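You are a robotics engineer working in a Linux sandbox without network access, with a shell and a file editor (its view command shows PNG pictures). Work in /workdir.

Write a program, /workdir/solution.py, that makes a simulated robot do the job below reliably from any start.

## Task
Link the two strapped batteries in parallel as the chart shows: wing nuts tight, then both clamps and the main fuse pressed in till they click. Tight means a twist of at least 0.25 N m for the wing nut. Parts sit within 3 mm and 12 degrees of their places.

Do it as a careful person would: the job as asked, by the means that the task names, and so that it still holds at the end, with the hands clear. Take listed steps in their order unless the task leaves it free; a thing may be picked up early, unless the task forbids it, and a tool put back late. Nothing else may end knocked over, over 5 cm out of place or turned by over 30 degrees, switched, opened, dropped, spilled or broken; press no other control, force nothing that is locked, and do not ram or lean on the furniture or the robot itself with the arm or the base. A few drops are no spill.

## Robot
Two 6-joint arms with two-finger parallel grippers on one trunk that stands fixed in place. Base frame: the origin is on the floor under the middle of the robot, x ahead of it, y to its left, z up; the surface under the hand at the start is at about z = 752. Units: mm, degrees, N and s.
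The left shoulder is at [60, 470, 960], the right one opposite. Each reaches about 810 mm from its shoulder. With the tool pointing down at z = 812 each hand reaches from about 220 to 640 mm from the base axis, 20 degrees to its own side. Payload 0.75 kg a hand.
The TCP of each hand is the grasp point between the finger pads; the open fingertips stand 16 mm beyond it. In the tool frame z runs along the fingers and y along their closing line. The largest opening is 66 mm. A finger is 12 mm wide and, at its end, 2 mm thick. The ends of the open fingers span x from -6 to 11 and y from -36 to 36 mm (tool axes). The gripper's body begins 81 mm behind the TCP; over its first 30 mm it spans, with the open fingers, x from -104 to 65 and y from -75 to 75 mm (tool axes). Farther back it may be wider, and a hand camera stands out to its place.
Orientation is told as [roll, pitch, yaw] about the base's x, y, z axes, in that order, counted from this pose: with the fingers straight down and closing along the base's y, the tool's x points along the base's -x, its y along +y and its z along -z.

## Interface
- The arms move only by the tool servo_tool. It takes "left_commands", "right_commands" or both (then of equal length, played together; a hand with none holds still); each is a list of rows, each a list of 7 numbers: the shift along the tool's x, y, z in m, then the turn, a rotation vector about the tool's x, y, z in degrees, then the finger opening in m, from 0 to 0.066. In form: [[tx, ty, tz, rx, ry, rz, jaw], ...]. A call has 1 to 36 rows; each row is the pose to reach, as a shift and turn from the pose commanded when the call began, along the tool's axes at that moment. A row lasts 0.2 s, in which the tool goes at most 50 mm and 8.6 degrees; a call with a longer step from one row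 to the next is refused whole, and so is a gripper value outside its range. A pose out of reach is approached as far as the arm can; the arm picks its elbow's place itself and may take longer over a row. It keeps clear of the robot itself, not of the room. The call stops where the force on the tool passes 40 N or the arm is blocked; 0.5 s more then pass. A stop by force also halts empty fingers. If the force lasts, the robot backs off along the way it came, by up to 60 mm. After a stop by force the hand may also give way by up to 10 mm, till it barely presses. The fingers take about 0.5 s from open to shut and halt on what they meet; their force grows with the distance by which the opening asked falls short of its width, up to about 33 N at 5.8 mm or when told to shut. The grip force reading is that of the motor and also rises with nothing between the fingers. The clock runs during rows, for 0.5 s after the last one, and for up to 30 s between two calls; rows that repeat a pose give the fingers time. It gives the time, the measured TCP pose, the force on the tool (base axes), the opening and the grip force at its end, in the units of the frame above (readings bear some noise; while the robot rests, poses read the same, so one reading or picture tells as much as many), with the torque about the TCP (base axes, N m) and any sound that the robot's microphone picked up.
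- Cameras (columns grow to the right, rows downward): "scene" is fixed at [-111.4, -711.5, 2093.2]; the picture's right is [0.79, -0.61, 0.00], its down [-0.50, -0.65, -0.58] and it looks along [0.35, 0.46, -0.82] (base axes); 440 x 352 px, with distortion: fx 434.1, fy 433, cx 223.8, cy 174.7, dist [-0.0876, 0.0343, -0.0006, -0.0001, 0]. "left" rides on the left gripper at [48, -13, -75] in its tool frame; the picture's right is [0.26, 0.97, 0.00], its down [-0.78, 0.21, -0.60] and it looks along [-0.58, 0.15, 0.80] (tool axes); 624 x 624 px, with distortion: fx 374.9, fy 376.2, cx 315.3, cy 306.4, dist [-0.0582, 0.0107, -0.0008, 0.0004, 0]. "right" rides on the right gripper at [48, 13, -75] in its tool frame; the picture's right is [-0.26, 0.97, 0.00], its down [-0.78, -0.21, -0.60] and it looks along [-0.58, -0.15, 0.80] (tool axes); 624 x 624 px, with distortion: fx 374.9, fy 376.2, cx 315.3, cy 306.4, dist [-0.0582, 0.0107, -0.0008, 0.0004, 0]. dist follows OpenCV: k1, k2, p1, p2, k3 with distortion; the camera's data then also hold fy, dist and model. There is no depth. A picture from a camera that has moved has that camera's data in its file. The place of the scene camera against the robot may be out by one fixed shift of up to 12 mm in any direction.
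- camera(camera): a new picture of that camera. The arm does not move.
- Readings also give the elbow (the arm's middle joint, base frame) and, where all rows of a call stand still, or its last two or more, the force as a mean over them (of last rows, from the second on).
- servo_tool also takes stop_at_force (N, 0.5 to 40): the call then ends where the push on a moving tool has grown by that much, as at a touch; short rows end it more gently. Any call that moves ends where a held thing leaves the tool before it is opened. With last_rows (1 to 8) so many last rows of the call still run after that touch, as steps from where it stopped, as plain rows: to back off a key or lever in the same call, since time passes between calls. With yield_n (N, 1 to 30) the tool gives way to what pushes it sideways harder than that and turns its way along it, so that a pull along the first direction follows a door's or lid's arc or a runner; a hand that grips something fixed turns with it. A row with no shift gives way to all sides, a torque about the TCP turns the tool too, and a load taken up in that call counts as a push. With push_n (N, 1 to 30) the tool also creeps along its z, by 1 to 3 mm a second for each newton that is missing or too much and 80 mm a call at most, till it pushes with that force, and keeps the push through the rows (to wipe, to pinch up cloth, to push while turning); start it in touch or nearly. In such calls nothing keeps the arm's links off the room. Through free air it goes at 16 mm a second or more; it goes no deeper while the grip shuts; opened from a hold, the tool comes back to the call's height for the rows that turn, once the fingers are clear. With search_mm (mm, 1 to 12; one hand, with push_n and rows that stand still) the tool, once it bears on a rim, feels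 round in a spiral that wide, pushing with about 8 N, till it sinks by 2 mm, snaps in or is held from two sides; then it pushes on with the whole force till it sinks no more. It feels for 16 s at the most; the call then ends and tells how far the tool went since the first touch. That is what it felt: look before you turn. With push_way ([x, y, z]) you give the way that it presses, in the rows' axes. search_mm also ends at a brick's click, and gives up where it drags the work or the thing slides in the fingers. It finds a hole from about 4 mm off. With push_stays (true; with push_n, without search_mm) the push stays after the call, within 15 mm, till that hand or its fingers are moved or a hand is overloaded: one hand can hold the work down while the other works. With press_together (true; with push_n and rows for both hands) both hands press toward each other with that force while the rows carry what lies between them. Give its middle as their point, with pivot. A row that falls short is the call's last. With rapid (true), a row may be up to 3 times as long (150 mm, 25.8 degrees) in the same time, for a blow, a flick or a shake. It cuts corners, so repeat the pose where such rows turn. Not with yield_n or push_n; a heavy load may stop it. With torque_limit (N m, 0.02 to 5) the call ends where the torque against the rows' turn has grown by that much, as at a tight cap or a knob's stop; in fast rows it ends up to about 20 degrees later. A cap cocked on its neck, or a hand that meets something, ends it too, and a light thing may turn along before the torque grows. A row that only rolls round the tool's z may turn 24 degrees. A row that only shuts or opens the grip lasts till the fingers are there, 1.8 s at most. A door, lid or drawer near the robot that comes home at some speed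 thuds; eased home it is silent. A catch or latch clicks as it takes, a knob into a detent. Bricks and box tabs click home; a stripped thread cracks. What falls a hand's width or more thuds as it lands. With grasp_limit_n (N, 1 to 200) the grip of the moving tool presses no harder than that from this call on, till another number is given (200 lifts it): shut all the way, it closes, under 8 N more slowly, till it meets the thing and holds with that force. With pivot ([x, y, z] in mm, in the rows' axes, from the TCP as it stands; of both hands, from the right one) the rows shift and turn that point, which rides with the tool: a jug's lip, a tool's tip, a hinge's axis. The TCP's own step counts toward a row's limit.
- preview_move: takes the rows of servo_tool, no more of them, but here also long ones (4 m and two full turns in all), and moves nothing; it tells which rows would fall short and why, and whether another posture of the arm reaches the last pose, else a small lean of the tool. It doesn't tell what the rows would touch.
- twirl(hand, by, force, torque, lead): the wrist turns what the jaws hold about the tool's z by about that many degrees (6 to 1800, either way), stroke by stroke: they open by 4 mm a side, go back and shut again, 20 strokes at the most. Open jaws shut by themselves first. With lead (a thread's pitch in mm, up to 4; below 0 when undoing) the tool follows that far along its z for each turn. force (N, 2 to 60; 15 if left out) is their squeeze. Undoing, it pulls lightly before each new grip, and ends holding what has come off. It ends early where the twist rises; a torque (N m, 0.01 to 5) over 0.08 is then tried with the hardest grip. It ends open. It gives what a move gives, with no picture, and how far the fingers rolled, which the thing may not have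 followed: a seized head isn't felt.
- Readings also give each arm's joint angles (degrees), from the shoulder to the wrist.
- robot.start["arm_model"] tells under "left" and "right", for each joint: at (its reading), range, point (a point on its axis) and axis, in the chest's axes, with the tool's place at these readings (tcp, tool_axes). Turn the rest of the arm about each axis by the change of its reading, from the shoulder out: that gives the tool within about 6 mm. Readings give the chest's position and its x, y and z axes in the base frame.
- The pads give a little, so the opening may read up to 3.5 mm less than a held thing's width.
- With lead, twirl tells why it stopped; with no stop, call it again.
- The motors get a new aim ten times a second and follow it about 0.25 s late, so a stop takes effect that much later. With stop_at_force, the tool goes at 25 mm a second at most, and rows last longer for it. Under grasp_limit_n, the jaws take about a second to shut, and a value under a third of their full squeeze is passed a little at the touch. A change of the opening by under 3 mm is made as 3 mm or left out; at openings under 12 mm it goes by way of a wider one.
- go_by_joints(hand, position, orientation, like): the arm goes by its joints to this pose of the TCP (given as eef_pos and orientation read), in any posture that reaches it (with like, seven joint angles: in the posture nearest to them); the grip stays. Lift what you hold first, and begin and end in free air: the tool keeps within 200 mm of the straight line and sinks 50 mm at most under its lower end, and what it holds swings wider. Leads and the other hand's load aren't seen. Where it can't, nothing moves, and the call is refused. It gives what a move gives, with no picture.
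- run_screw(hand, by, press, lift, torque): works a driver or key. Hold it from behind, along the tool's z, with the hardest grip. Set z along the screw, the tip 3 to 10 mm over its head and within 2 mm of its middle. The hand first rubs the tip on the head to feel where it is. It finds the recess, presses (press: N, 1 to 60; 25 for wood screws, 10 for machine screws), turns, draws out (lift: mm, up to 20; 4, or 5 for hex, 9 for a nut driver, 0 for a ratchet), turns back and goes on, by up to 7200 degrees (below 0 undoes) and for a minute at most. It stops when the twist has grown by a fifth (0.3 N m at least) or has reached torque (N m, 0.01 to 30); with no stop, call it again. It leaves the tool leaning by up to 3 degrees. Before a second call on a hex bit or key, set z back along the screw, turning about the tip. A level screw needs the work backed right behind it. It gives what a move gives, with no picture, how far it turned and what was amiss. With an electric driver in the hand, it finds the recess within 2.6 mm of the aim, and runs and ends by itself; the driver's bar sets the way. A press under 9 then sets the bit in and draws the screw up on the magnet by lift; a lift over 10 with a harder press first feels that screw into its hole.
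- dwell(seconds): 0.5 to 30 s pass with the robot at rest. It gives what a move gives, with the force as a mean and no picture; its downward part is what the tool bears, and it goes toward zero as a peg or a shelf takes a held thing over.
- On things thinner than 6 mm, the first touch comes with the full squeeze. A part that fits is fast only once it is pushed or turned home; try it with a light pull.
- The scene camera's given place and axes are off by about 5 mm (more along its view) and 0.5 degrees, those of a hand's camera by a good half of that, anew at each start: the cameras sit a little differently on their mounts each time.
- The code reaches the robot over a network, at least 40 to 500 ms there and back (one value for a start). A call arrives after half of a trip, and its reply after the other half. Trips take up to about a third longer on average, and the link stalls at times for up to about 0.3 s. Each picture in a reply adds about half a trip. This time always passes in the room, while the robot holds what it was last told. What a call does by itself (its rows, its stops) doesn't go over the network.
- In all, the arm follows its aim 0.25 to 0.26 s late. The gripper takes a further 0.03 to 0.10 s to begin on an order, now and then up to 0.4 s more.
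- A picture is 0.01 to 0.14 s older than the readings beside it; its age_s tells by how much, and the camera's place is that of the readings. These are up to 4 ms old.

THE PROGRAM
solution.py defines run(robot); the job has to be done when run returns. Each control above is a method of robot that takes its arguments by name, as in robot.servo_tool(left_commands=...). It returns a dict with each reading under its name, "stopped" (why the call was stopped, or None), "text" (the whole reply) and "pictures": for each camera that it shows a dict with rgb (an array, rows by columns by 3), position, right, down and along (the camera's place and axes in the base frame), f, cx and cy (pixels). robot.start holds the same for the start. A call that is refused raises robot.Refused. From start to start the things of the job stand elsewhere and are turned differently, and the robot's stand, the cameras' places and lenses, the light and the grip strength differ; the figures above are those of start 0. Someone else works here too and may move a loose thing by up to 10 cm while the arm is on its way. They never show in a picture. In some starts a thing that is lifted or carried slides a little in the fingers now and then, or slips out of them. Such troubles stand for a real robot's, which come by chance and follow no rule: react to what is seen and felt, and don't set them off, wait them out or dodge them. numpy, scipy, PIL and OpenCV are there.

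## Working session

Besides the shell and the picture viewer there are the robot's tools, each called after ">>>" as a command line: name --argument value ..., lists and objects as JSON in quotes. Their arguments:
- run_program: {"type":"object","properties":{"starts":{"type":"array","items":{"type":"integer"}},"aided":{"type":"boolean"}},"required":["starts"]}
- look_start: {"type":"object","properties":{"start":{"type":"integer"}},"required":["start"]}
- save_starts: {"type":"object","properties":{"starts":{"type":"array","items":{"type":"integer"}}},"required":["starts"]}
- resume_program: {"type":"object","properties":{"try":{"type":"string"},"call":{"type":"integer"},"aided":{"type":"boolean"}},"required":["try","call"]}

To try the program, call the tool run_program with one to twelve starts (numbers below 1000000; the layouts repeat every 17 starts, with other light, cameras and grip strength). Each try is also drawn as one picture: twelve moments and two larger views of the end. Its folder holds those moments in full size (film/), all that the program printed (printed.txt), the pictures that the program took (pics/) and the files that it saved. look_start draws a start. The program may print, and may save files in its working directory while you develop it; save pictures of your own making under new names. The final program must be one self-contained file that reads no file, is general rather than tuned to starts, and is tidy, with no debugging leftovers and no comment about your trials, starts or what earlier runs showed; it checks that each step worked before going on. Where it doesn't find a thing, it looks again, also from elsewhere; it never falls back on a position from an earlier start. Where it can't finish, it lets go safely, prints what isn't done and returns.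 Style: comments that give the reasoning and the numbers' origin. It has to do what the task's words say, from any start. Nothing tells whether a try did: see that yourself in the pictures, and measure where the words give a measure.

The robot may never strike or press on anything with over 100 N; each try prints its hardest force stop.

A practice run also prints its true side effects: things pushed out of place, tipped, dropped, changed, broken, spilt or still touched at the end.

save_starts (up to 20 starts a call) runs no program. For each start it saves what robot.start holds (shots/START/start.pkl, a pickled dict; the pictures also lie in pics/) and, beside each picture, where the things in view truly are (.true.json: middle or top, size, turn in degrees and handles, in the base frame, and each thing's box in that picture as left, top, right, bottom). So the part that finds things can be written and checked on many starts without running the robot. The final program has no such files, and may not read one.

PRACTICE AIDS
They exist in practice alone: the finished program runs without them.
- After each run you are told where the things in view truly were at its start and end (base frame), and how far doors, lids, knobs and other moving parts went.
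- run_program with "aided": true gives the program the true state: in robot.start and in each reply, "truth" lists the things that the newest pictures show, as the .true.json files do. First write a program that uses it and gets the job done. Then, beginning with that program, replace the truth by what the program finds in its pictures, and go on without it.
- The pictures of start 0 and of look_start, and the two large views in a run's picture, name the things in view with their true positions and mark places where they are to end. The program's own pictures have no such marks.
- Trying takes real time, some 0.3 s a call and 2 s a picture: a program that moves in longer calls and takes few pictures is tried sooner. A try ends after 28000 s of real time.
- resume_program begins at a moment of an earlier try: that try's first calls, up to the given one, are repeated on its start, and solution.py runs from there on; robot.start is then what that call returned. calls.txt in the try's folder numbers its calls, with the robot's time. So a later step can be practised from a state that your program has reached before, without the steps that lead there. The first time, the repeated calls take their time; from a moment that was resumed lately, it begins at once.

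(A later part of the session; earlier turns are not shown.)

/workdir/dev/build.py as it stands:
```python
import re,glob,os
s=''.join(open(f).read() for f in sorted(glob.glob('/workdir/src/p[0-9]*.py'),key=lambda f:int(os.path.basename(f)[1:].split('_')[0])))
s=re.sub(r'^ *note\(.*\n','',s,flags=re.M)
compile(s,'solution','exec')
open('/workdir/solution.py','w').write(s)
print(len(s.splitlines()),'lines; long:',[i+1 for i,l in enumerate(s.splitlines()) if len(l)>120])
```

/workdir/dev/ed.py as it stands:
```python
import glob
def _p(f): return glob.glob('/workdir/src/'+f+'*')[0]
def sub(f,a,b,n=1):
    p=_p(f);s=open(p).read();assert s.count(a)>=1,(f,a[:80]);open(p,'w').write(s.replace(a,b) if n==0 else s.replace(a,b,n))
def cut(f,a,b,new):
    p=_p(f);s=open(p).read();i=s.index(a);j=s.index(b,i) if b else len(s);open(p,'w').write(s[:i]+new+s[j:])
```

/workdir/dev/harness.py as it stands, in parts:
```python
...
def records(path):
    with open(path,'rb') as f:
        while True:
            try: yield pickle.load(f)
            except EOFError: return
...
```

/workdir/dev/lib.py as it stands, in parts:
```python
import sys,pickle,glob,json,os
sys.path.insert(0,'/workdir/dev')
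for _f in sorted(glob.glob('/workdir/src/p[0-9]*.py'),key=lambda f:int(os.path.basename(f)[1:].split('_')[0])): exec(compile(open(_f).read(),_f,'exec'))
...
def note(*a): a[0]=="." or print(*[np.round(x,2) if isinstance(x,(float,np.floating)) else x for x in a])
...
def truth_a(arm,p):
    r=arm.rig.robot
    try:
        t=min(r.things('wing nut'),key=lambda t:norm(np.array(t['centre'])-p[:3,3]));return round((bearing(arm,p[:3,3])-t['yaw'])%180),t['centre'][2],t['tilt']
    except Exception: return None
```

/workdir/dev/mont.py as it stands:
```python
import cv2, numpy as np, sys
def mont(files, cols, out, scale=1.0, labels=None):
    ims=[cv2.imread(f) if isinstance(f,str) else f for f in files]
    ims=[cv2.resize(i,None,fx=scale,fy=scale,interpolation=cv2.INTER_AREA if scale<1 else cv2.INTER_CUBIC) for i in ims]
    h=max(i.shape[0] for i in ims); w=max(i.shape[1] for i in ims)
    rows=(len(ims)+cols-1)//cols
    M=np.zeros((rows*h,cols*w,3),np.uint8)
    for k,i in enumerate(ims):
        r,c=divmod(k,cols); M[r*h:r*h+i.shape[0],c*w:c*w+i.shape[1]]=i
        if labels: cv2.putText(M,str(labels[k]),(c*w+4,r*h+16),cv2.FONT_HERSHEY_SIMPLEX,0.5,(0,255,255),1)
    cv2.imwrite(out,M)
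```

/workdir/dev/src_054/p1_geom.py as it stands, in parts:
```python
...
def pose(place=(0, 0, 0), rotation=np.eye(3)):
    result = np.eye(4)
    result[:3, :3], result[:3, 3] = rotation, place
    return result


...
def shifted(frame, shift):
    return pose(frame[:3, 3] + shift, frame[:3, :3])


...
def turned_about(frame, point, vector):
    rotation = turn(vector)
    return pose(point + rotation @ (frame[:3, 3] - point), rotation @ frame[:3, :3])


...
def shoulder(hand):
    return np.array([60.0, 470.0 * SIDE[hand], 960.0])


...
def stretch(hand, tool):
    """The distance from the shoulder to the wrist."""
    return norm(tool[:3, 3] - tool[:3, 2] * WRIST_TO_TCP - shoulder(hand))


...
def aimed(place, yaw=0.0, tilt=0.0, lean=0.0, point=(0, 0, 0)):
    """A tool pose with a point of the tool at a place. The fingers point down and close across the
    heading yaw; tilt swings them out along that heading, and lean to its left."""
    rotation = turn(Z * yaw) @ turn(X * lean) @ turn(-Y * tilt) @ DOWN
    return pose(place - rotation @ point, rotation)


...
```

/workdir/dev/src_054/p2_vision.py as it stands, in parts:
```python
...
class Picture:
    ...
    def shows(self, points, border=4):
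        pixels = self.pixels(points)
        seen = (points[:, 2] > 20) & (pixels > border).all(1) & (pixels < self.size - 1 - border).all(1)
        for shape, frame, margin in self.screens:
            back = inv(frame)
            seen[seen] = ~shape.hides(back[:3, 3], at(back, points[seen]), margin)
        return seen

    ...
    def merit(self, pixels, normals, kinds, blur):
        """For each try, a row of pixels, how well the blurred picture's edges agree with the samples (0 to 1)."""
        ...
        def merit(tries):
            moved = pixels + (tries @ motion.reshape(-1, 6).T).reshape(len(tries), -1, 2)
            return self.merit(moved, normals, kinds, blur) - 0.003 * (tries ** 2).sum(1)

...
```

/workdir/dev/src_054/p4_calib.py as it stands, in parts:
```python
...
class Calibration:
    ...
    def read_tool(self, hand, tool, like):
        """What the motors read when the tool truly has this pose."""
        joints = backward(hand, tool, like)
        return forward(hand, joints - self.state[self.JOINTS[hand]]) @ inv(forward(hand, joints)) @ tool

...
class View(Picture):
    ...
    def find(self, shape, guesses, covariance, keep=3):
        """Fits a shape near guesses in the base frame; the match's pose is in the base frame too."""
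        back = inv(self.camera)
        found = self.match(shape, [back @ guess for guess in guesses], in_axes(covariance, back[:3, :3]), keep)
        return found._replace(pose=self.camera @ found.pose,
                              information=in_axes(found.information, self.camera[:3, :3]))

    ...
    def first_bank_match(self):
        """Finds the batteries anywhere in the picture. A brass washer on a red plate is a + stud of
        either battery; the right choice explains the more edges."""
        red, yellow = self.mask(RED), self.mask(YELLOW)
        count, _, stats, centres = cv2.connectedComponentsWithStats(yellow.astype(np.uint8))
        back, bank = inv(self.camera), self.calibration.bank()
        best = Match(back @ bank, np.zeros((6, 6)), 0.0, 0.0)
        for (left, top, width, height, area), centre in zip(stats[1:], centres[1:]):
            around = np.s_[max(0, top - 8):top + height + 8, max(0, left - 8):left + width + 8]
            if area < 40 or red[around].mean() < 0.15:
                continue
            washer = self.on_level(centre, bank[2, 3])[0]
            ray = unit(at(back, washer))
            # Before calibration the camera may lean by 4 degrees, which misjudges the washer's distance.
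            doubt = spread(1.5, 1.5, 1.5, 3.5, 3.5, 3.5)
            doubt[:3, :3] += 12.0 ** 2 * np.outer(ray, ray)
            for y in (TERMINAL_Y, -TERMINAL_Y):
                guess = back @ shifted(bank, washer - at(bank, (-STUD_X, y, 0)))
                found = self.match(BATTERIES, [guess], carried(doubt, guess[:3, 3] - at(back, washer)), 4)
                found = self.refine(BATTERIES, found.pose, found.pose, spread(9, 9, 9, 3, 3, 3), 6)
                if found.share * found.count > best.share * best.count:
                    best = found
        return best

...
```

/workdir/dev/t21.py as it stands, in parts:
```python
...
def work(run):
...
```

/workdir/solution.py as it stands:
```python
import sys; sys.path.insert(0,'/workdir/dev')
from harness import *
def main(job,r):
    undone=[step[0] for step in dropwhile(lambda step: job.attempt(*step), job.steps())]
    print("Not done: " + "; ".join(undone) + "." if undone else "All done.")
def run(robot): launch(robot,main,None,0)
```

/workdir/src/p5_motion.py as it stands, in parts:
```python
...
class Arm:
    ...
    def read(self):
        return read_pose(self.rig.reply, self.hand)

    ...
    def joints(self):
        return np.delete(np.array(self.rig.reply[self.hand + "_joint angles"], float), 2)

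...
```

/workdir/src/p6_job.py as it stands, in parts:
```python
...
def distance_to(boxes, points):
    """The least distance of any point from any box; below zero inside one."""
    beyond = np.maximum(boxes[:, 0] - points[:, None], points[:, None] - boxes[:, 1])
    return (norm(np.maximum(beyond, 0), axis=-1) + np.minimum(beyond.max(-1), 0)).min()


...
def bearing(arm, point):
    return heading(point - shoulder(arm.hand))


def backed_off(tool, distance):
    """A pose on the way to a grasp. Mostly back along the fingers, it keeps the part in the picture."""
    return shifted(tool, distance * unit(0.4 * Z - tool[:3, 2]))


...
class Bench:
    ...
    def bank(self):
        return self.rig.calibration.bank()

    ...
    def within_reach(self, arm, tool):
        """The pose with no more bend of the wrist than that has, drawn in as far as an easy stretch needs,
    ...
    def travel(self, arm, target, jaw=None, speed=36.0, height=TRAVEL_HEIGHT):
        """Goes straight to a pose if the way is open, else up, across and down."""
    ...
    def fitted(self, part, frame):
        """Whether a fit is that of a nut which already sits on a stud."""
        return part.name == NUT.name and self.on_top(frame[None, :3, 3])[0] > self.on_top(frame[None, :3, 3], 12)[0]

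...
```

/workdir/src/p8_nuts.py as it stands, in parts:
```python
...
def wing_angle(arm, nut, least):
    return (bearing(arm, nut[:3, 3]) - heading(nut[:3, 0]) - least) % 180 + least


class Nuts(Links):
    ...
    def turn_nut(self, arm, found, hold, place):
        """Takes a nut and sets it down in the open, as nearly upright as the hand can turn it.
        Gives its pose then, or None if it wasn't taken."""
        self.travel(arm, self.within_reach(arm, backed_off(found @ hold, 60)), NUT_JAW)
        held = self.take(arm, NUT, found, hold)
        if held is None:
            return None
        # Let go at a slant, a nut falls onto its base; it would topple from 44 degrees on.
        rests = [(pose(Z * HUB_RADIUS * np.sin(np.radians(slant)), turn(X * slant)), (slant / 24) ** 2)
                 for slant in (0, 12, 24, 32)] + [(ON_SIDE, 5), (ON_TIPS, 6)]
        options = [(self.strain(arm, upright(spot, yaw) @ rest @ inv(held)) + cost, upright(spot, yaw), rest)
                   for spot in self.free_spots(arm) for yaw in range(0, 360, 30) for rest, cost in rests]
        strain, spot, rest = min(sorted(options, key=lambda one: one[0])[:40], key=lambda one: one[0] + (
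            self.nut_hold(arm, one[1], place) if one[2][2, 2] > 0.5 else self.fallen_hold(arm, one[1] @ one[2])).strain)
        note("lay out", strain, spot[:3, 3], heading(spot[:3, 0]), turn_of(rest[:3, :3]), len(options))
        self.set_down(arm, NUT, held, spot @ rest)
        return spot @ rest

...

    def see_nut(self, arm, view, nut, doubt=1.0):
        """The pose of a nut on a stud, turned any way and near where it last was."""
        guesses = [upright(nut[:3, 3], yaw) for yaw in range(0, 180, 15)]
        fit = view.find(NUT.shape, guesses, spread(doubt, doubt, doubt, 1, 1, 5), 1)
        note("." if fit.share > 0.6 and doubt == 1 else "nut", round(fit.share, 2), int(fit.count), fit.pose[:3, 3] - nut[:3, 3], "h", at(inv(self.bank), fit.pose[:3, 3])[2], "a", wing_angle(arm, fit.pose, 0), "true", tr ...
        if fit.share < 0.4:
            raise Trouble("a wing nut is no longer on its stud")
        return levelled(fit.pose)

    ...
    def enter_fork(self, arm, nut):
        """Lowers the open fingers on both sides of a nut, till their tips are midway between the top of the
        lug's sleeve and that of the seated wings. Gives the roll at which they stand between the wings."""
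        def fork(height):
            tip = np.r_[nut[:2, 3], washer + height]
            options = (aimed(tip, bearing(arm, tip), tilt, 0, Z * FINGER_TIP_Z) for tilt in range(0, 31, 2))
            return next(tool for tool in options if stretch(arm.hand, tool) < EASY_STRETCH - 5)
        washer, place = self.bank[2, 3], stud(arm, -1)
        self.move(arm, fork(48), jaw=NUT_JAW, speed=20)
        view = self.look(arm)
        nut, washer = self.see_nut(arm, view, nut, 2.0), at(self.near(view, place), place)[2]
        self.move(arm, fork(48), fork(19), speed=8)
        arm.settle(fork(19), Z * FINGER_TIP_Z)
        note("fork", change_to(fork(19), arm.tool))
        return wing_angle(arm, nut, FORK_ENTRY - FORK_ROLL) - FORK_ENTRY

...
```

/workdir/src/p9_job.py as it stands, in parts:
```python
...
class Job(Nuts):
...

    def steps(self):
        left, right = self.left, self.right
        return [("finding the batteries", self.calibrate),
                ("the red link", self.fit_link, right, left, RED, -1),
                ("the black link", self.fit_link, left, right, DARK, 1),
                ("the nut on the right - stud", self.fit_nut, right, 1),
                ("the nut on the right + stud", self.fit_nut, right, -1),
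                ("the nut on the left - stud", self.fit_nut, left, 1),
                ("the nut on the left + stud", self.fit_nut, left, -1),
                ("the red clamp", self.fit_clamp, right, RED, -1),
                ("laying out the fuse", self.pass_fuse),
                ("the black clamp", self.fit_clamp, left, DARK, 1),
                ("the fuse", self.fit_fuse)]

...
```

```bash
cd /workdir; python dev/build.py; cat > dev/lint.py <<'F'
import ast,re,collections
s=open('/workdir/solution.py').read();t=ast.parse(s)
loads=collections.Counter([n.id for n in ast.walk(t) if isinstance(n,ast.Name) and isinstance(n.ctx,ast.Load)]+[n.attr for n in ast.walk(t) if isinstance(n,ast.Attribute) and isinstance(n.ctx,ast.Load)])
for n in ast.walk(t):
    if isinstance(n,(ast.FunctionDef,ast.ClassDef)) and not loads[n.name] and not n.name.startswith('__'): print('unused def',n.name)
    if isinstance(n,ast.alias) and not loads[n.asname or n.name]: print('unused import',n.name)
    if isinstance(n,ast.Attribute) and isinstance(n.ctx,ast.Store) and not loads[n.attr]: print('unused attr',n.attr)
    if isinstance(n,ast.FunctionDef):
        L={m.id for m in ast.walk(n) if isinstance(m,ast.Name) and isinstance(m.ctx,ast.Load)}
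        for m in ast.walk(n):
            if isinstance(m,ast.Name) and isinstance(m.ctx,ast.Store) and m.id not in L and m.id!='_': print('unused local',n.name,m.id,m.lineno)
        for a in n.args.args:
            if a.arg not in L and a.arg!='self': print('unused arg',n.name,a.arg)
for n in t.body:
    for m in ast.walk(n) if isinstance(n,ast.Assign) else []:
        if isinstance(m,ast.Name) and isinstance(m.ctx,ast.Store) and not loads[m.id]: print('unused const',m.id)
import builtins
defined={m.id for m in ast.walk(t) if isinstance(m,ast.Name) and isinstance(m.ctx,ast.Store)}|{n.name for n in ast.walk(t) if isinstance(n,(ast.FunctionDef,ast.ClassDef,ast.ExceptHandler))}|{n.arg for n in ast.walk(t) if isinstance(n,ast.arg)}|{n.asname or n.name for n in ast.walk(t) if isinstance(n,ast.alias)}|set(dir(builtins))
print('undefined',{m.id for m in ast.walk(t) if isinstance(m,ast.Name)}-defined)
for i,l in enumerate(s.splitlines()):
    if len(l)>120: print(i+1,l)
F
python dev/lint.py; sed -n 1,40p src/p1*
```

```text
2359 lines; long: [861, 889, 1304, 1377, 1389, 1697, 1928, 2073, 2075, 2226]
unused def run
unused import least_squares
unused import minimize
unused local first_bank_match count 804
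unused local turn_nut strain 1944
unused arg see_nut arm
unused const JOINT_LOW
unused const UNRED
undefined set()
861                     merits = self.merit(pixels, normals[some], kinds[some], max(1.5, round(scale))) - 0.15 * wrong[likely]
889         self.grid = np.dstack([np.dstack(np.indices(self.SIZE)) * self.STEP + self.CORNER, np.full(self.SIZE, level + 7)])
1304         return distance_to(ARM_BASE + shoulder(arm.hand), at(self.rig.calibration.read_tool(arm.hand, tool, None), BODY))
1377                            (abs(joints[3]) - 70) / 25, (abs(joints[5]) - 135) / 30, (25 - gap) / 20, (15 - base_gap) / 12])
1389         options = [(backed_off(aimed(point, bearing(arm, point) + swing, tilt, 0, FINGERTIP), distance), abs(swing) / 30)
1697             fit = view.find(BATTERIES, [self.bank, pose(at(bank, point) - self.bank[:3, :3] @ point, self.bank[:3, :3])],
1928         best = max((fit for fit in fits if not self.fitted(NUT, fit.pose)), key=lambda fit: fit.share * fit.count ** 0.25,
2073         tilt = next((tilt for tilt in range(45, 55) if stretch(arm.hand, aimed(end, yaw, tilt, 0, STROKE_CORNER)) < 586), 55)
2075         return turned_about(tool, shoulder(arm.hand), Z * np.degrees((left - finger * STROKE_JAW / 2) / (distance + out)))
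2226         guesses = [shifted(turned_about(goal, goal[:3, 3], Z * yaw), Z * height) for height in (2, 9, 16) for yaw in turns]
from collections import namedtuple
from copy import copy
from itertools import chain, dropwhile

import cv2
import numpy as np
from scipy.optimize import least_squares, minimize
from scipy.spatial import ConvexHull
from scipy.spatial.transform import Rotation

# ------------------------------------------------------------------ poses
# A pose is a 4 x 4 matrix (mm). A small change of one is six numbers: a shift (mm) and a turn
# about its own origin (a rotation vector in degrees), both along the outer frame's axes.

X, Y, Z = np.eye(3)
HANDS = ("left", "right")
SIDE = {"left": 1.0, "right": -1.0}
DOWN = np.diag([-1.0, 1.0, -1.0])       # the tool's axes at orientation [0, 0, 0]
inv = np.linalg.inv
norm = np.linalg.norm


def unit(v):
    return v / np.maximum(norm(v, axis=-1, keepdims=True), 1e-9)


def turn(vector):
    return Rotation.from_rotvec(vector, degrees=True).as_matrix()


def turn_of(rotation):
    return Rotation.from_matrix(rotation).as_rotvec(degrees=True)


def pose(place=(0, 0, 0), rotation=np.eye(3)):
    result = np.eye(4)
    result[:3, :3], result[:3, 3] = rotation, place
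    return result
```

```bash
cd /workdir; sed -n 40,200p src/p1*; cat src/p3* | sed -n '1,38p;68,200p'
```

```text
def upright(place, yaw=0.0):
    return pose(place, turn(Z * yaw))


def at(frame, points):
    return np.asarray(points, float) @ frame[:3, :3].T + frame[:3, 3]


def shifted(frame, shift):
    return pose(frame[:3, 3] + shift, frame[:3, :3])


def nudged(frame, change):
    return pose(frame[:3, 3] + change[:3], turn(change[3:]) @ frame[:3, :3])


def change_to(start, end):
    return np.r_[end[:3, 3] - start[:3, 3], turn_of(end[:3, :3] @ start[:3, :3].T)]


def turned_about(frame, point, vector):
    rotation = turn(vector)
    return pose(point + rotation @ (frame[:3, 3] - point), rotation @ frame[:3, :3])


def heading(vector):
    return np.degrees(np.arctan2(vector[1], vector[0]))


def way(yaw):
    return turn(Z * yaw)[:, 0]


def wrap(angle, period=360.0):
    return (angle + period / 2) % period - period / 2


def angle_between(a, b):
    return np.degrees(np.arccos(np.clip(unit(a) @ unit(b), -1, 1)))


def in_axes(covariance, rotation):
    """The covariance of a pose change, given along the rotation's axes, in the outer frame's."""
    both = np.kron(np.eye(2), rotation)
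    return both @ covariance @ both.T


def carried(covariance, offset):
    """The covariance of a pose change, told about a point this far from its origin."""
    lever = np.eye(6)
    lever[:3, 3:] = np.cross(np.radians(np.eye(3)), offset).T
    return lever @ covariance @ lever.T


def spread(*sigmas):
    return np.diag(np.square(sigmas, dtype=float))


# ------------------------------------------------------------------ the arms' kinematics
# Lengths and joint ranges from robot.start["arm_model"]; the joint that never moves is left out.

UPPER_ARM, FOREARM, WRIST_TO_TCP = np.array([60.0, 0.0, 300.0]), 300.0, 199.7
FULL_REACH = norm(UPPER_ARM) + FOREARM
JOINT_LOW = np.array([-175, -104, 2, -175, -105, -175])
JOINT_HIGH = np.array([175, 70, 178, 175, 126, 175])


def shoulder(hand):
    return np.array([60.0, 470.0 * SIDE[hand], 960.0])


def _about_y(angle):
    return np.array([[np.cos(angle), 0, np.sin(angle)], [0, 1, 0], [-np.sin(angle), 0, np.cos(angle)]])


def _about_z(angle):
    return np.array([[np.cos(angle), -np.sin(angle), 0], [np.sin(angle), np.cos(angle), 0], [0, 0, 1]])


def forward(hand, joints):
    q, sense = np.radians(joints), -SIDE[hand]
    upper = _about_z(sense * q[0]) @ _about_y(q[1])
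    lower = upper @ _about_y(q[2])
    tool = lower @ _about_z(sense * q[3]) @ _about_y(q[4]) @ _about_z(sense * q[5])
    return pose(shoulder(hand) + upper @ UPPER_ARM + lower[:, 2] * FOREARM + tool[:, 2] * WRIST_TO_TCP, tool)


def stretch(hand, tool):
    """The distance from the shoulder to the wrist."""
    return norm(tool[:3, 3] - tool[:3, 2] * WRIST_TO_TCP - shoulder(hand))


def backward(hand, tool, like=None):
    """The joints for a pose, elbow up; beyond the reach, those of the stretched arm.
    The wrist bends forward, unless the joints given as like show that it has turned over."""
    wrist = tool[:3, 3] - tool[:3, 2] * WRIST_TO_TCP - shoulder(hand)
    upper, crank, sense = norm(UPPER_ARM), np.arctan2(UPPER_ARM[0], UPPER_ARM[2]), -SIDE[hand]
    bend = np.arccos(np.clip((wrist @ wrist - upper ** 2 - FOREARM ** 2) / (2 * upper * FOREARM), -1, 1))
    swing = np.arctan2(wrist[1], wrist[0])
    lean = (np.arctan2(norm(wrist[:2]), wrist[2]) - crank
            - np.arctan2(FOREARM * np.sin(bend), upper + FOREARM * np.cos(bend)))
    rest = (_about_z(swing) @ _about_y(lean + bend + crank)).T @ tool[:3, :3]
    joints = np.degrees([sense * swing, lean, bend + crank, sense * np.arctan2(rest[1, 2], rest[0, 2]),
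                         np.arccos(np.clip(rest[2, 2], -1, 1)), sense * np.arctan2(rest[2, 1], -rest[2, 0])])
    if like is not None and abs(wrap(joints[3] - like[3])) > 90:
        joints[3:] = wrap(joints[3] + 180), -joints[4], wrap(joints[5] + 180)
    return joints


def aimed(place, yaw=0.0, tilt=0.0, lean=0.0, point=(0, 0, 0)):
    """A tool pose with a point of the tool at a place. The fingers point down and close across the
    heading yaw; tilt swings them out along that heading, and lean to its left."""
    rotation = turn(Z * yaw) @ turn(X * lean) @ turn(-Y * tilt) @ DOWN
    return pose(place - rotation @ point, rotation)


def levelled(frame):
    return upright(frame[:3, 3], heading(frame[:3, 0]))


# ------------------------------------------------------------------ the things' shapes (mm)
# Sizes were measured from calibrated close-up pictures of the parts.

# The battery pair's frame: between the four studs, level with the washers' tops; the + end is at -x.
STUD_X, POST_X, TERMINAL_Y = 135.0, 75.0, 100.0
STUD_HEIGHT, POST_HEIGHT = 13.0, 17.0
TABLE_BELOW_WASHERS = 182.0


def plus_sign(long, half):
    arm = np.array([(long, -half), (long, half), (half, half)])
    return np.concatenate([arm @ turn(Z * -90 * k)[:2, :2] for k in range(4)])


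def battery_shape():
    shape = Shape(4.0)
    plus = plus_sign(13.8, 3.3)
    for y in (TERMINAL_Y, -TERMINAL_Y):
        for end in (1, -1):
            stud, post = np.array([end * STUD_X, y, 0]), np.array([end * POST_X, y, 0])
            shape.rim(stud, Z, 10.72, YELLOW, wall=0, step=2.5)
            shape.cone(stud, stud + Z * 11.8, 4.04, 4.04, UNYELLOW, step=2.5)
            shape.cone(post, post + Z * 16, 7.9, 7.9, HIDDEN).rim(post + Z * 16, Z, 7.9, LIGHT, LIGHT, step=2.5)
        shape.mark(rectangle(-141, -64.5, y - 15.2, y + 15.2, -0.25), RED, [0, 2])
        shape.mark(rectangle(-149.9, -55.5, y - 6, y + 6, -0.25), RED, [1, 3])
        shape.mark(np.c_[plus + [-STUD_X, y + 55], np.full(12, -1.7)], RED, step=3)
        shape.mark(rectangle(STUD_X - 3.45, STUD_X + 3.45, y + 41.1, y + 68.9, -1.7), LIGHT, step=3)
        shape.mark(rectangle(-12.5, 13.1, y - 70, y + 70, 11), BLUE, [1, 3], step=8)
    return shape


FINGER_TIP_Z = 16.0
FINGER_TIP_X = (0.0, 10.0)


def finger_shape(opening):
# A wing nut: under its hole, with x along the wings.
HUB_RADIUS, HUB_HEIGHT, WING_TIP, WING_TOP, WING_HALF = 8.5, 11.2, 18.9, 22.9, 1.9
NUT_MIDDLE = Z * WING_TOP / 2


def nut_shape():
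    top = Z * HUB_HEIGHT
    shape = Shape(1.5).cone(0 * Z, top, HUB_RADIUS, HUB_RADIUS, ANY).rim(top, Z, HUB_RADIUS, ANY, ANY)
    shape.rim(top, Z, 4.43, DARK, DARK, wall=-1, step=1.0).rim(0 * Z, -Z, HUB_RADIUS, ANY, HIDDEN)
    wing = ((5.3, HUB_HEIGHT), (12.0, WING_TOP), (WING_TIP, WING_TOP), (18.65, 11.55), (7.0, 1.3))
    for end in (1, -1):
        shape.block([(end * x, y, z) for x, z in wing for y in (-WING_HALF, WING_HALF)], ANY, ANY,
                    keep=lambda points: (points[:, 2] > HUB_HEIGHT + 0.4) | (abs(points[:, 0]) > HUB_RADIUS))
    return shape


# A push-on clamp: under its cap, with x toward the cable.
CAP_RADIUS, CAP_HEIGHT = 15.4, 24.0


def clamp_shape(kind):
    shoulder_z = Z * (CAP_HEIGHT - 2.3)
    shape = Shape(2.5).cone(0 * Z, shoulder_z, CAP_RADIUS, CAP_RADIUS, kind)
    shape.rim(shoulder_z, Z, CAP_RADIUS, kind, HIDDEN).rim(0 * Z, -Z, CAP_RADIUS, kind, HIDDEN)
    shape.cone((12, 0, 8.7), (44, 0, 8.7), 7.05, 7.05, HIDDEN).cone((18, 0, 8.7), (44, 0, 8.7), 7.05, 7.05, kind)
    sign = plus_sign(6.4, 1.53) if kind == RED else rectangle(-6.4, 6.4, -1.53, 1.53, 0)[:, :2]
    return shape.mark(np.c_[sign, np.full(len(sign), CAP_HEIGHT)], LIGHT, step=1.5)


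# The fuse: its middle, with x along it.
FUSE_RADIUS, FUSE_HALF, LABEL_HALF = 11.1, 29.0, 17.85


def fuse_shape():
    shape = Shape(2.5).cone(-X * LABEL_HALF, X * LABEL_HALF, 10.6, 10.6, YELLOW)
    for end in (X, -X):
        shape.cone(end * LABEL_HALF, end * FUSE_HALF, FUSE_RADIUS, FUSE_RADIUS, ANY)
        shape.rim(end * FUSE_HALF, end, FUSE_RADIUS, ANY, ANY).band(end * LABEL_HALF, end, 10.7, YELLOW)
    return shape


# The fuse holder: the middle of its box's top, with y along the fuse and the feed cable toward -x.
HOLDER_HEIGHT, CLIP_FLOOR, CLIP_TOP, CLIP_Y = 22.0, 3.0, 19.5, (18.25, 29.45)


def holder_shape():
    shape = Shape(2.0).block(box((-29.7, 29.7), (-50.1, 50.1), (-HOLDER_HEIGHT - 1, 0)), DARK, HIDDEN, step=5)
    for end in (1, -1):
        ys = end * np.array(CLIP_Y)
        shape.rim((21, end * 42.5, 1.7), Z, 3.9, LIGHT, wall=0, step=1.5)
        for side in (1, -1):
            leaf = ((11.65, 0), (13.7, 0), (14.1, CLIP_TOP), (12.5, CLIP_TOP))
            shape.block([(side * x, y, z) for x, z in leaf for y in ys], RED, HIDDEN,
                        keep=lambda points: (abs(points[:, 0]) > 13) | (points[:, 2] > 10))
        shape.block(box((-7.15, 7.15), (end * 30.6, end * 32.7), (0, 16)), RED, HIDDEN)
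        shape.block(box((-11.65, 11.65), ys, (0, CLIP_FLOOR)), HIDDEN, HIDDEN)
    return shape


def circle(radius, height, angles=range(0, 360, 30)):
    return [radius * way(angle) + Z * height for angle in angles]


# What the search needs to know of a part: its colour, points of it that show this colour, points
# beside it that don't, its pose when it lies on the level z = 0, and the turn that leaves it alike.
# The fingers read its width when they hold it, and open wider by the play to take it.
Part = namedtuple("Part", "name shape colour inside outside rest period width play")

BATTERIES = battery_shape()
BATTERY_BODY = Shape().block(box((-165, 165), (-186, 186), (-TABLE_BELOW_WASHERS, -4)), HIDDEN, HIDDEN)
NUT = Part("wing nut", nut_shape(), DARK, [(0, 0, 10)], circle(23, 5, range(0, 360, 10)), pose(), 180, 37, 11)
FUSE = Part("fuse", fuse_shape(), YELLOW, [(0, 0, 0), (12, 0, 0), (-12, 0, 0)],
            [(26, 0, 4), (-26, 0, 4)], pose(Z * FUSE_RADIUS), 180, 21.5, 14)
HOLDER = Part("fuse holder", holder_shape(), DARK, [(0, 42, 0), (0, -42, 0), (-20, 0, 0)],
              [(0, 68, -HOLDER_HEIGHT), (0, -68, -HOLDER_HEIGHT)], pose(Z * HOLDER_HEIGHT), 180, 0, 0)
LUGS = {kind: Part(name + " lug", lug_shape(kind), kind, [(x, 0, SLEEVE_AXIS) for x in (30, 42, 54, 66)],
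                   circle(7.5, LUG_PLATE) + [(14, 0, LUG_PLATE)], pose(Z * 0.6), 360, 11.5, 18)
        for name, kind in (("red", RED), ("black", DARK))}
CLAMPS = {kind: Part(name + " clamp", clamp_shape(kind), kind, circle(11, 20, range(0, 360, 60)) + [(35, 0, 8.7)],
                     circle(30, 10, range(60, 301, 30)), pose(), 360, 31, 15)
          for name, kind in (("red", RED), ("black", DARK))}
# A nut that has fallen over lies on a stable face of its hull: on its hub's upper rim and its wings' tips,
# on its hub's side with a wing up to 21 degrees down, on its head, or on the slanting edge of a wing.
ON_TIPS, ON_SIDE = pose(Z * 12.8, turn(X * 119)), pose(Z * HUB_RADIUS, turn(X * 90))
LYING_NUTS = [NUT._replace(colour=ANY, inside=[NUT_MIDDLE], outside=np.zeros((0, 3)), rest=rest, period=360)
              for rest in (pose(), ON_TIPS, *(ON_SIDE @ upright(0 * Z, roll) for roll in (0, 17, -17)),
                           pose(Z * WING_TOP, turn(X * 180)), pose(Z * 6.4, turn(Y * 49)))]
# A part on a cable doesn't always come to lie flat when it falls.
TETHERED = [part.name for part in (*LUGS.values(), *CLAMPS.values())]
# On the batteries' dark tops, a dark part is told by its bare metal or its white sign.
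ON_DARK = {"wing nut": {"colour": LIGHT, "inside": circle(6.5, HUB_HEIGHT, (90, 270))},
           "black lug": {"colour": LIGHT, "shape": lug_shape(ANY), "inside": circle(7.5, LUG_PLATE, range(0, 360, 60)),
                         "outside": circle(16, 0, range(60, 301, 60)) + [(42, 0, SLEEVE_AXIS)]},
           "black clamp": {"colour": LIGHT, "inside": [(0, 0, CAP_HEIGHT)], "outside": circle(11, CAP_HEIGHT)}}


def rested(frame, like):
    """The pose, turned so that it stands to the level as another does."""
    return pose(frame[:3, 3], turn(Z * (heading(frame[:3, 0]) - heading(like[:3, 0]))) @ like[:3, :3])


def on_dark(part):
    return part._replace(**ON_DARK.get(part.name, {}))
```

```bash
cd /workdir; cat > /tmp/e.py <<'F'
import sys; sys.path.insert(0,'/workdir/dev')
from ed import *
sub('p1','from collections import namedtuple','''"""Links two strapped batteries in parallel, in the order of the chart that stands behind them:

1. the red link over the + studs and the black link over the - studs,
2. a wing nut on each stud, tight,
3. the red clamp on the right + post and the black clamp on the left - post, till they click,
4. the main fuse into its holder, till it clicks.

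The motors' readings are off by some degrees, so each hand camera is first calibrated on the fingers and
on the batteries. Every part is found by fitting its outline to the edges of a picture, measured again in
the hand, and lowered onto a seat that the same picture shows. Each step is checked by sight, twist or
sound, and is begun again from what is then found if it didn't work. Units: mm, degrees, N, N m.
"""
from collections import namedtuple''')
sub('p1','from scipy.optimize import least_squares, minimize\n','')
sub('p1','JOINT_LOW = np.array([-175, -104, 2, -175, -105, -175])\n','')
sub('p4','count, _, stats, centres = cv2.conn','_, _, stats, centres = cv2.conn')
sub('p4','''                    merits = self.merit(pixels, normals[some], kinds[some], max(1.5, round(scale))) - 0.15 * wrong[likely]
''','''                    merits = self.merit(pixels, normals[some], kinds[some], max(1.5, round(scale)))
                    merits = merits - 0.15 * wrong[likely]
''')
sub('p4','''        self.grid = np.dstack([np.dstack(np.indices(self.SIZE)) * self.STEP + self.CORNER, np.full(self.SIZE, level + 7)])
''','''        places = np.dstack(np.indices(self.SIZE)) * self.STEP + self.CORNER
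        self.grid = np.dstack([places, np.full(self.SIZE, level + 7)])
''')
sub('p6','''        return distance_to(ARM_BASE + shoulder(arm.hand), at(self.rig.calibration.read_tool(arm.hand, tool, None), BODY))
''','''        read = self.rig.calibration.read_tool(arm.hand, tool, None)
        return distance_to(ARM_BASE + shoulder(arm.hand), at(read, BODY))
''')
sub('p6','''(abs(joints[5]) - 135) / 30, (25 - gap) / 20, (15 - base_gap) / 12])''','''(abs(joints[5]) - 135) / 30,
                           (25 - gap) / 20, (15 - base_gap) / 12])''')
sub('p6','''        options = [(backed_off(aimed(point, bearing(arm, point) + swing, tilt, 0, FINGERTIP), distance), abs(swing) / 30)
''','''        yaw = bearing(arm, point)
        options = [(backed_off(aimed(point, yaw + swing, tilt, 0, FINGERTIP), distance), abs(swing) / 30)
''')
sub('p6','''            fit = view.find(BATTERIES, [self.bank, pose(at(bank, point) - self.bank[:3, :3] @ point, self.bank[:3, :3])],
                            covariance)
''','''            as_before = shifted(self.bank, at(bank, point) - at(self.bank, point))
            fit = view.find(BATTERIES, [self.bank, as_before], covariance)
''')
sub('p8','''        best = max((fit for fit in fits if not self.fitted(NUT, fit.pose)), key=lambda fit: fit.share * fit.count ** 0.25,
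                   default=Match(pose(point), None, 0.0, 0.0))''','''        fits = [fit for fit in fits if not self.fitted(NUT, fit.pose)]
        best = max(fits, key=lambda fit: fit.share * fit.count ** 0.25, default=Match(pose(point), None, 0.0, 0.0))''')
sub('p8','''        tilt = next((tilt for tilt in range(45, 55) if stretch(arm.hand, aimed(end, yaw, tilt, 0, STROKE_CORNER)) < 586), 55)
''','''        tilt = next((tilt for tilt in range(45, 55)
                     if stretch(arm.hand, aimed(end, yaw, tilt, 0, STROKE_CORNER)) < 586), 55)
''')
sub('p8','''        return turned_about(tool, shoulder(arm.hand), Z * np.degrees((left - finger * STROKE_JAW / 2) / (distance + out)))
''','''        swing = np.degrees((left - finger * STROKE_JAW / 2) / (distance + out))
        return turned_about(tool, shoulder(arm.hand), Z * swing)
''')
sub('p9','''        guesses = [shifted(turned_about(goal, goal[:3, 3], Z * yaw), Z * height) for height in (2, 9, 16) for yaw in turns]
''','''        guesses = [shifted(turned_about(goal, goal[:3, 3], Z * yaw), Z * height)
                   for height in (2, 9, 16) for yaw in turns]
''')
sub('p8','strain, spot, rest = min(sorted','_, spot, rest = min(sorted')
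sub('p8','note("lay out", strain,','note("lay out", _,')
sub('p8','def see_nut(self, arm, view, nut','def see_nut(self, view, nut')
sub('p8','self.see_nut(arm, ','self.see_nut(',0)
sub('p8','''"a", wing_angle(arm, fit.pose, 0), "true", truth_a(arm, fit.pose))
        if fit.share < 0.4:''','''"a", wing_angle(getattr(self, view.hand), fit.pose, 0), "true", truth_a(getattr(self, view.hand), fit.pose))
        if fit.share < 0.4:''')
F
python /tmp/e.py; grep -n "UNRED\|UNYELLOW" src/p2*; grep -n "least_squares\|minimize" dev/lib.py dev/harness.py | head -3; cd dev; python - <<'F'
import sys; sys.path.insert(0,'/workdir/dev')
from harness import *
print({(tuple(next(records(r+'/log2.pkl'))[3].get('chest position',[]))) for r in glob.glob('/workdir/runs/05[05]*')})
F
cd ..; sed -n 1,45p src/p2*
```

```text
7:ANY, LIGHT, DARK, RED, YELLOW, BLUE, UNRED, UNYELLOW, HIDDEN = range(9)
{(-0.0, -0.0, 959.8), (0.1, 0.0, 960.0), (0.0, 0.1, 960.0), (0.0, 0.1, 960.1), (-0.2, -0.0, 959.8), (0.0, -0.2, 960.2), (-0.2, 0.1, 960.0), (0.1, -0.2, 960.0), (-0.2, 0.1, 960.1), (-0.0, 0.1, 959.9), (0.1, 0.1, 960.1), (0.0, 0.2, 960.0), (0.1, 0.1, 959.9), (-0.1, 0.1, 959.8), (0.2, 0.1, 959.9), (0.1, 0.2, 960.0), (0.1, -0.1, 960.0), (0.1, -0.1, 960.1), (0.0, -0.1, 959.9)}


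# ------------------------------------------------------------------ shapes and their edges
# Things are found by laying a wire model over a picture and pulling its edges onto the picture's.
# An edge's kind says how its inner side differs from its outer one.

ANY, LIGHT, DARK, RED, YELLOW, BLUE, UNRED, UNYELLOW, HIDDEN = range(9)
KIND_CHANNEL = np.array([0, 0, 0, 1, 2, 2, 1, 2])       # brightness, redness, yellowness
KIND_SIGN = np.array([0, 1, -1, 1, 1, -1, -1, -1])
CHANNELS = np.array([[0.33, 0.34, 0.33], [1.0, -1.0, 0.0], [0.5, 0.5, -1.0]], np.float32)


class Shape:
    """Edge samples plus the convex solids that may hide them."""

    def __init__(self, step=2.0):
        self.step = step
        self.rows, self.cones, self.solids = [], [], []

    def _add(self, points, tangent, out, face1, face2, outline, crease):
        vectors = np.broadcast_arrays(points, tangent, out, face1, face2)
        self.rows.append(np.c_[np.hstack(vectors), np.tile([outline, crease], (len(points), 1))])

    def _fractions(self, length, step=None):
        count = max(1, int(round(length / (step or self.step))))
        return (np.arange(count)[:, None] + 0.5) / count

    def line(self, a, b, out, kind, step=None):
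        """An edge that shows from every side."""
        a, b = np.asarray(a, float), np.asarray(b, float)
        self._add(a + (b - a) * self._fractions(norm(b - a), step), unit(b - a), out, 0 * Z, 0 * Z, kind, kind)
        return self

    def mark(self, corners, kind, sides=None, step=None):
        """A flat figure that faces up, its corners listed counter-clockwise."""
        corners = np.asarray(corners, float)
        for i in sides or range(len(corners)):
            a, b = corners[i], corners[(i + 1) % len(corners)]
            self._add(a + (b - a) * self._fractions(norm(b - a), step), unit(b - a),
                      np.cross(unit(b - a), Z), Z, -Z, kind, HIDDEN)
        return self

    def rim(self, centre, face, radius, outline, crease=ANY, wall=1, step=None, arc=(0, 360)):
        """The round edge of a face: its outer edge (wall 1), a hole's (-1) or a flat mark's (0)."""
        face = unit(np.asarray(face, float))
```

```bash
cd /workdir; cat > /tmp/e.py <<'F'
import sys; sys.path.insert(0,'/workdir/dev')
from ed import *
sub('p2','''BLUE, UNRED, UNYELLOW, HIDDEN = range(9)
KIND_CHANNEL = np.array([0, 0, 0, 1, 2, 2, 1, 2])       # brightness, redness, yellowness
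KIND_SIGN = np.array([0, 1, -1, 1, 1, -1, -1, -1])''','''BLUE, UNYELLOW, HIDDEN = range(8)
KIND_CHANNEL = np.array([0, 0, 0, 1, 2, 2, 2])          # brightness, redness, yellowness
KIND_SIGN = np.array([0, 1, -1, 1, 1, -1, -1])''')
sub('p9','''    def steps(self):''','''    def stand_back(self):
        """Leaves the hands 200 mm over the work and beside it, with their cameras on it."""
        for arm, yaw in ((self.left, -45), (self.right, 25)):
            self.travel(arm, self.within_reach(arm, aimed(at(self.bank, (-150, 240 * arm.side, 200)), yaw, 5)), 66)

    def steps(self):''')
sub('p9','''("the fuse", self.fit_fuse)]''','''("the fuse", self.fit_fuse),
                ("standing back", self.stand_back)]''')
F
python /tmp/e.py; sed -n 45,300p src/p2* | grep -n "KIND_\|HIDDEN\|\b[789]\b" | cut -c1-140; python dev/build.py; python dev/lint.py; cp solution.py dev/final_056.py
```

```text
2:        first = X if abs(face[0]) < 0.9 else Z
14:        self._add(centre + radius * radial, np.cross(axis, radial), axis, radial, -radial, kind, HIDDEN)
20:        if kind != HIDDEN:
24:            first = X if abs(axis[0]) < 0.9 else Z
27:            self.block(np.r_[a + radius_a * radial, b + radius_b * radial], HIDDEN, HIDDEN)
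35:        if outline == HIDDEN and crease == HIDDEN:
53:        facing = [(rows[:, k:k + 3] * to_eye).sum(1) for k in (9, 12)]
55:        kinds[(np.maximum(*facing) < 0.08) & rows[:, 9:12].any(1)] = HIDDEN
56:        parts = [np.c_[rows[:, :9], kinds]]
66:                rest = np.r_[unit(end - start), radial, kind if abs(lean) < 0.7 else HIDDEN]
69:        return rows[:, :3], rows[:, 3:6], rows[:, 6:9], rows[:, 9].astype(int)
106:        self.channels = cv2.GaussianBlur(self.rgb.astype(np.float32), (0, 0), 0.7) @ CHANNELS.T
135:        index = np.flatnonzero((kinds != HIDDEN) & self.shows(at(frame, points)))
153:        values = profile[rows, :, KIND_CHANNEL[kinds]]
156:        fall = np.where(KIND_SIGN[kinds, None] == 0, abs(fall), fall * KIND_SIGN[kinds, None])
159:        merit = peaks * np.sqrt(abs(middle)) * np.exp(-0.7 * (steps[2:-2] / reach) ** 2)
163:        # Grain makes steps of about 2 %; from 8 % on an edge is beyond doubt.
177:        slope = self.slopes(blur)[v, u, KIND_CHANNEL[kinds]]
179:        fall = np.where(KIND_SIGN[kinds] == 0, abs(fall), fall * KIND_SIGN[kinds])
193:        if len(points) < 8:
197:        root = np.linalg.cholesky(covariance + 1e-9 * np.eye(6))
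223:        prior = inv(covariance + 1e-9 * np.eye(6))
226:            if len(points) < 8:
232:                # Neighbouring samples err together: each counts for 0.7 px, and 80 of them at most.
234:                weights *= min(1, 80 / len(points)) / 0.7 ** 2
2383 lines; long: []
unused def run
undefined set()
```

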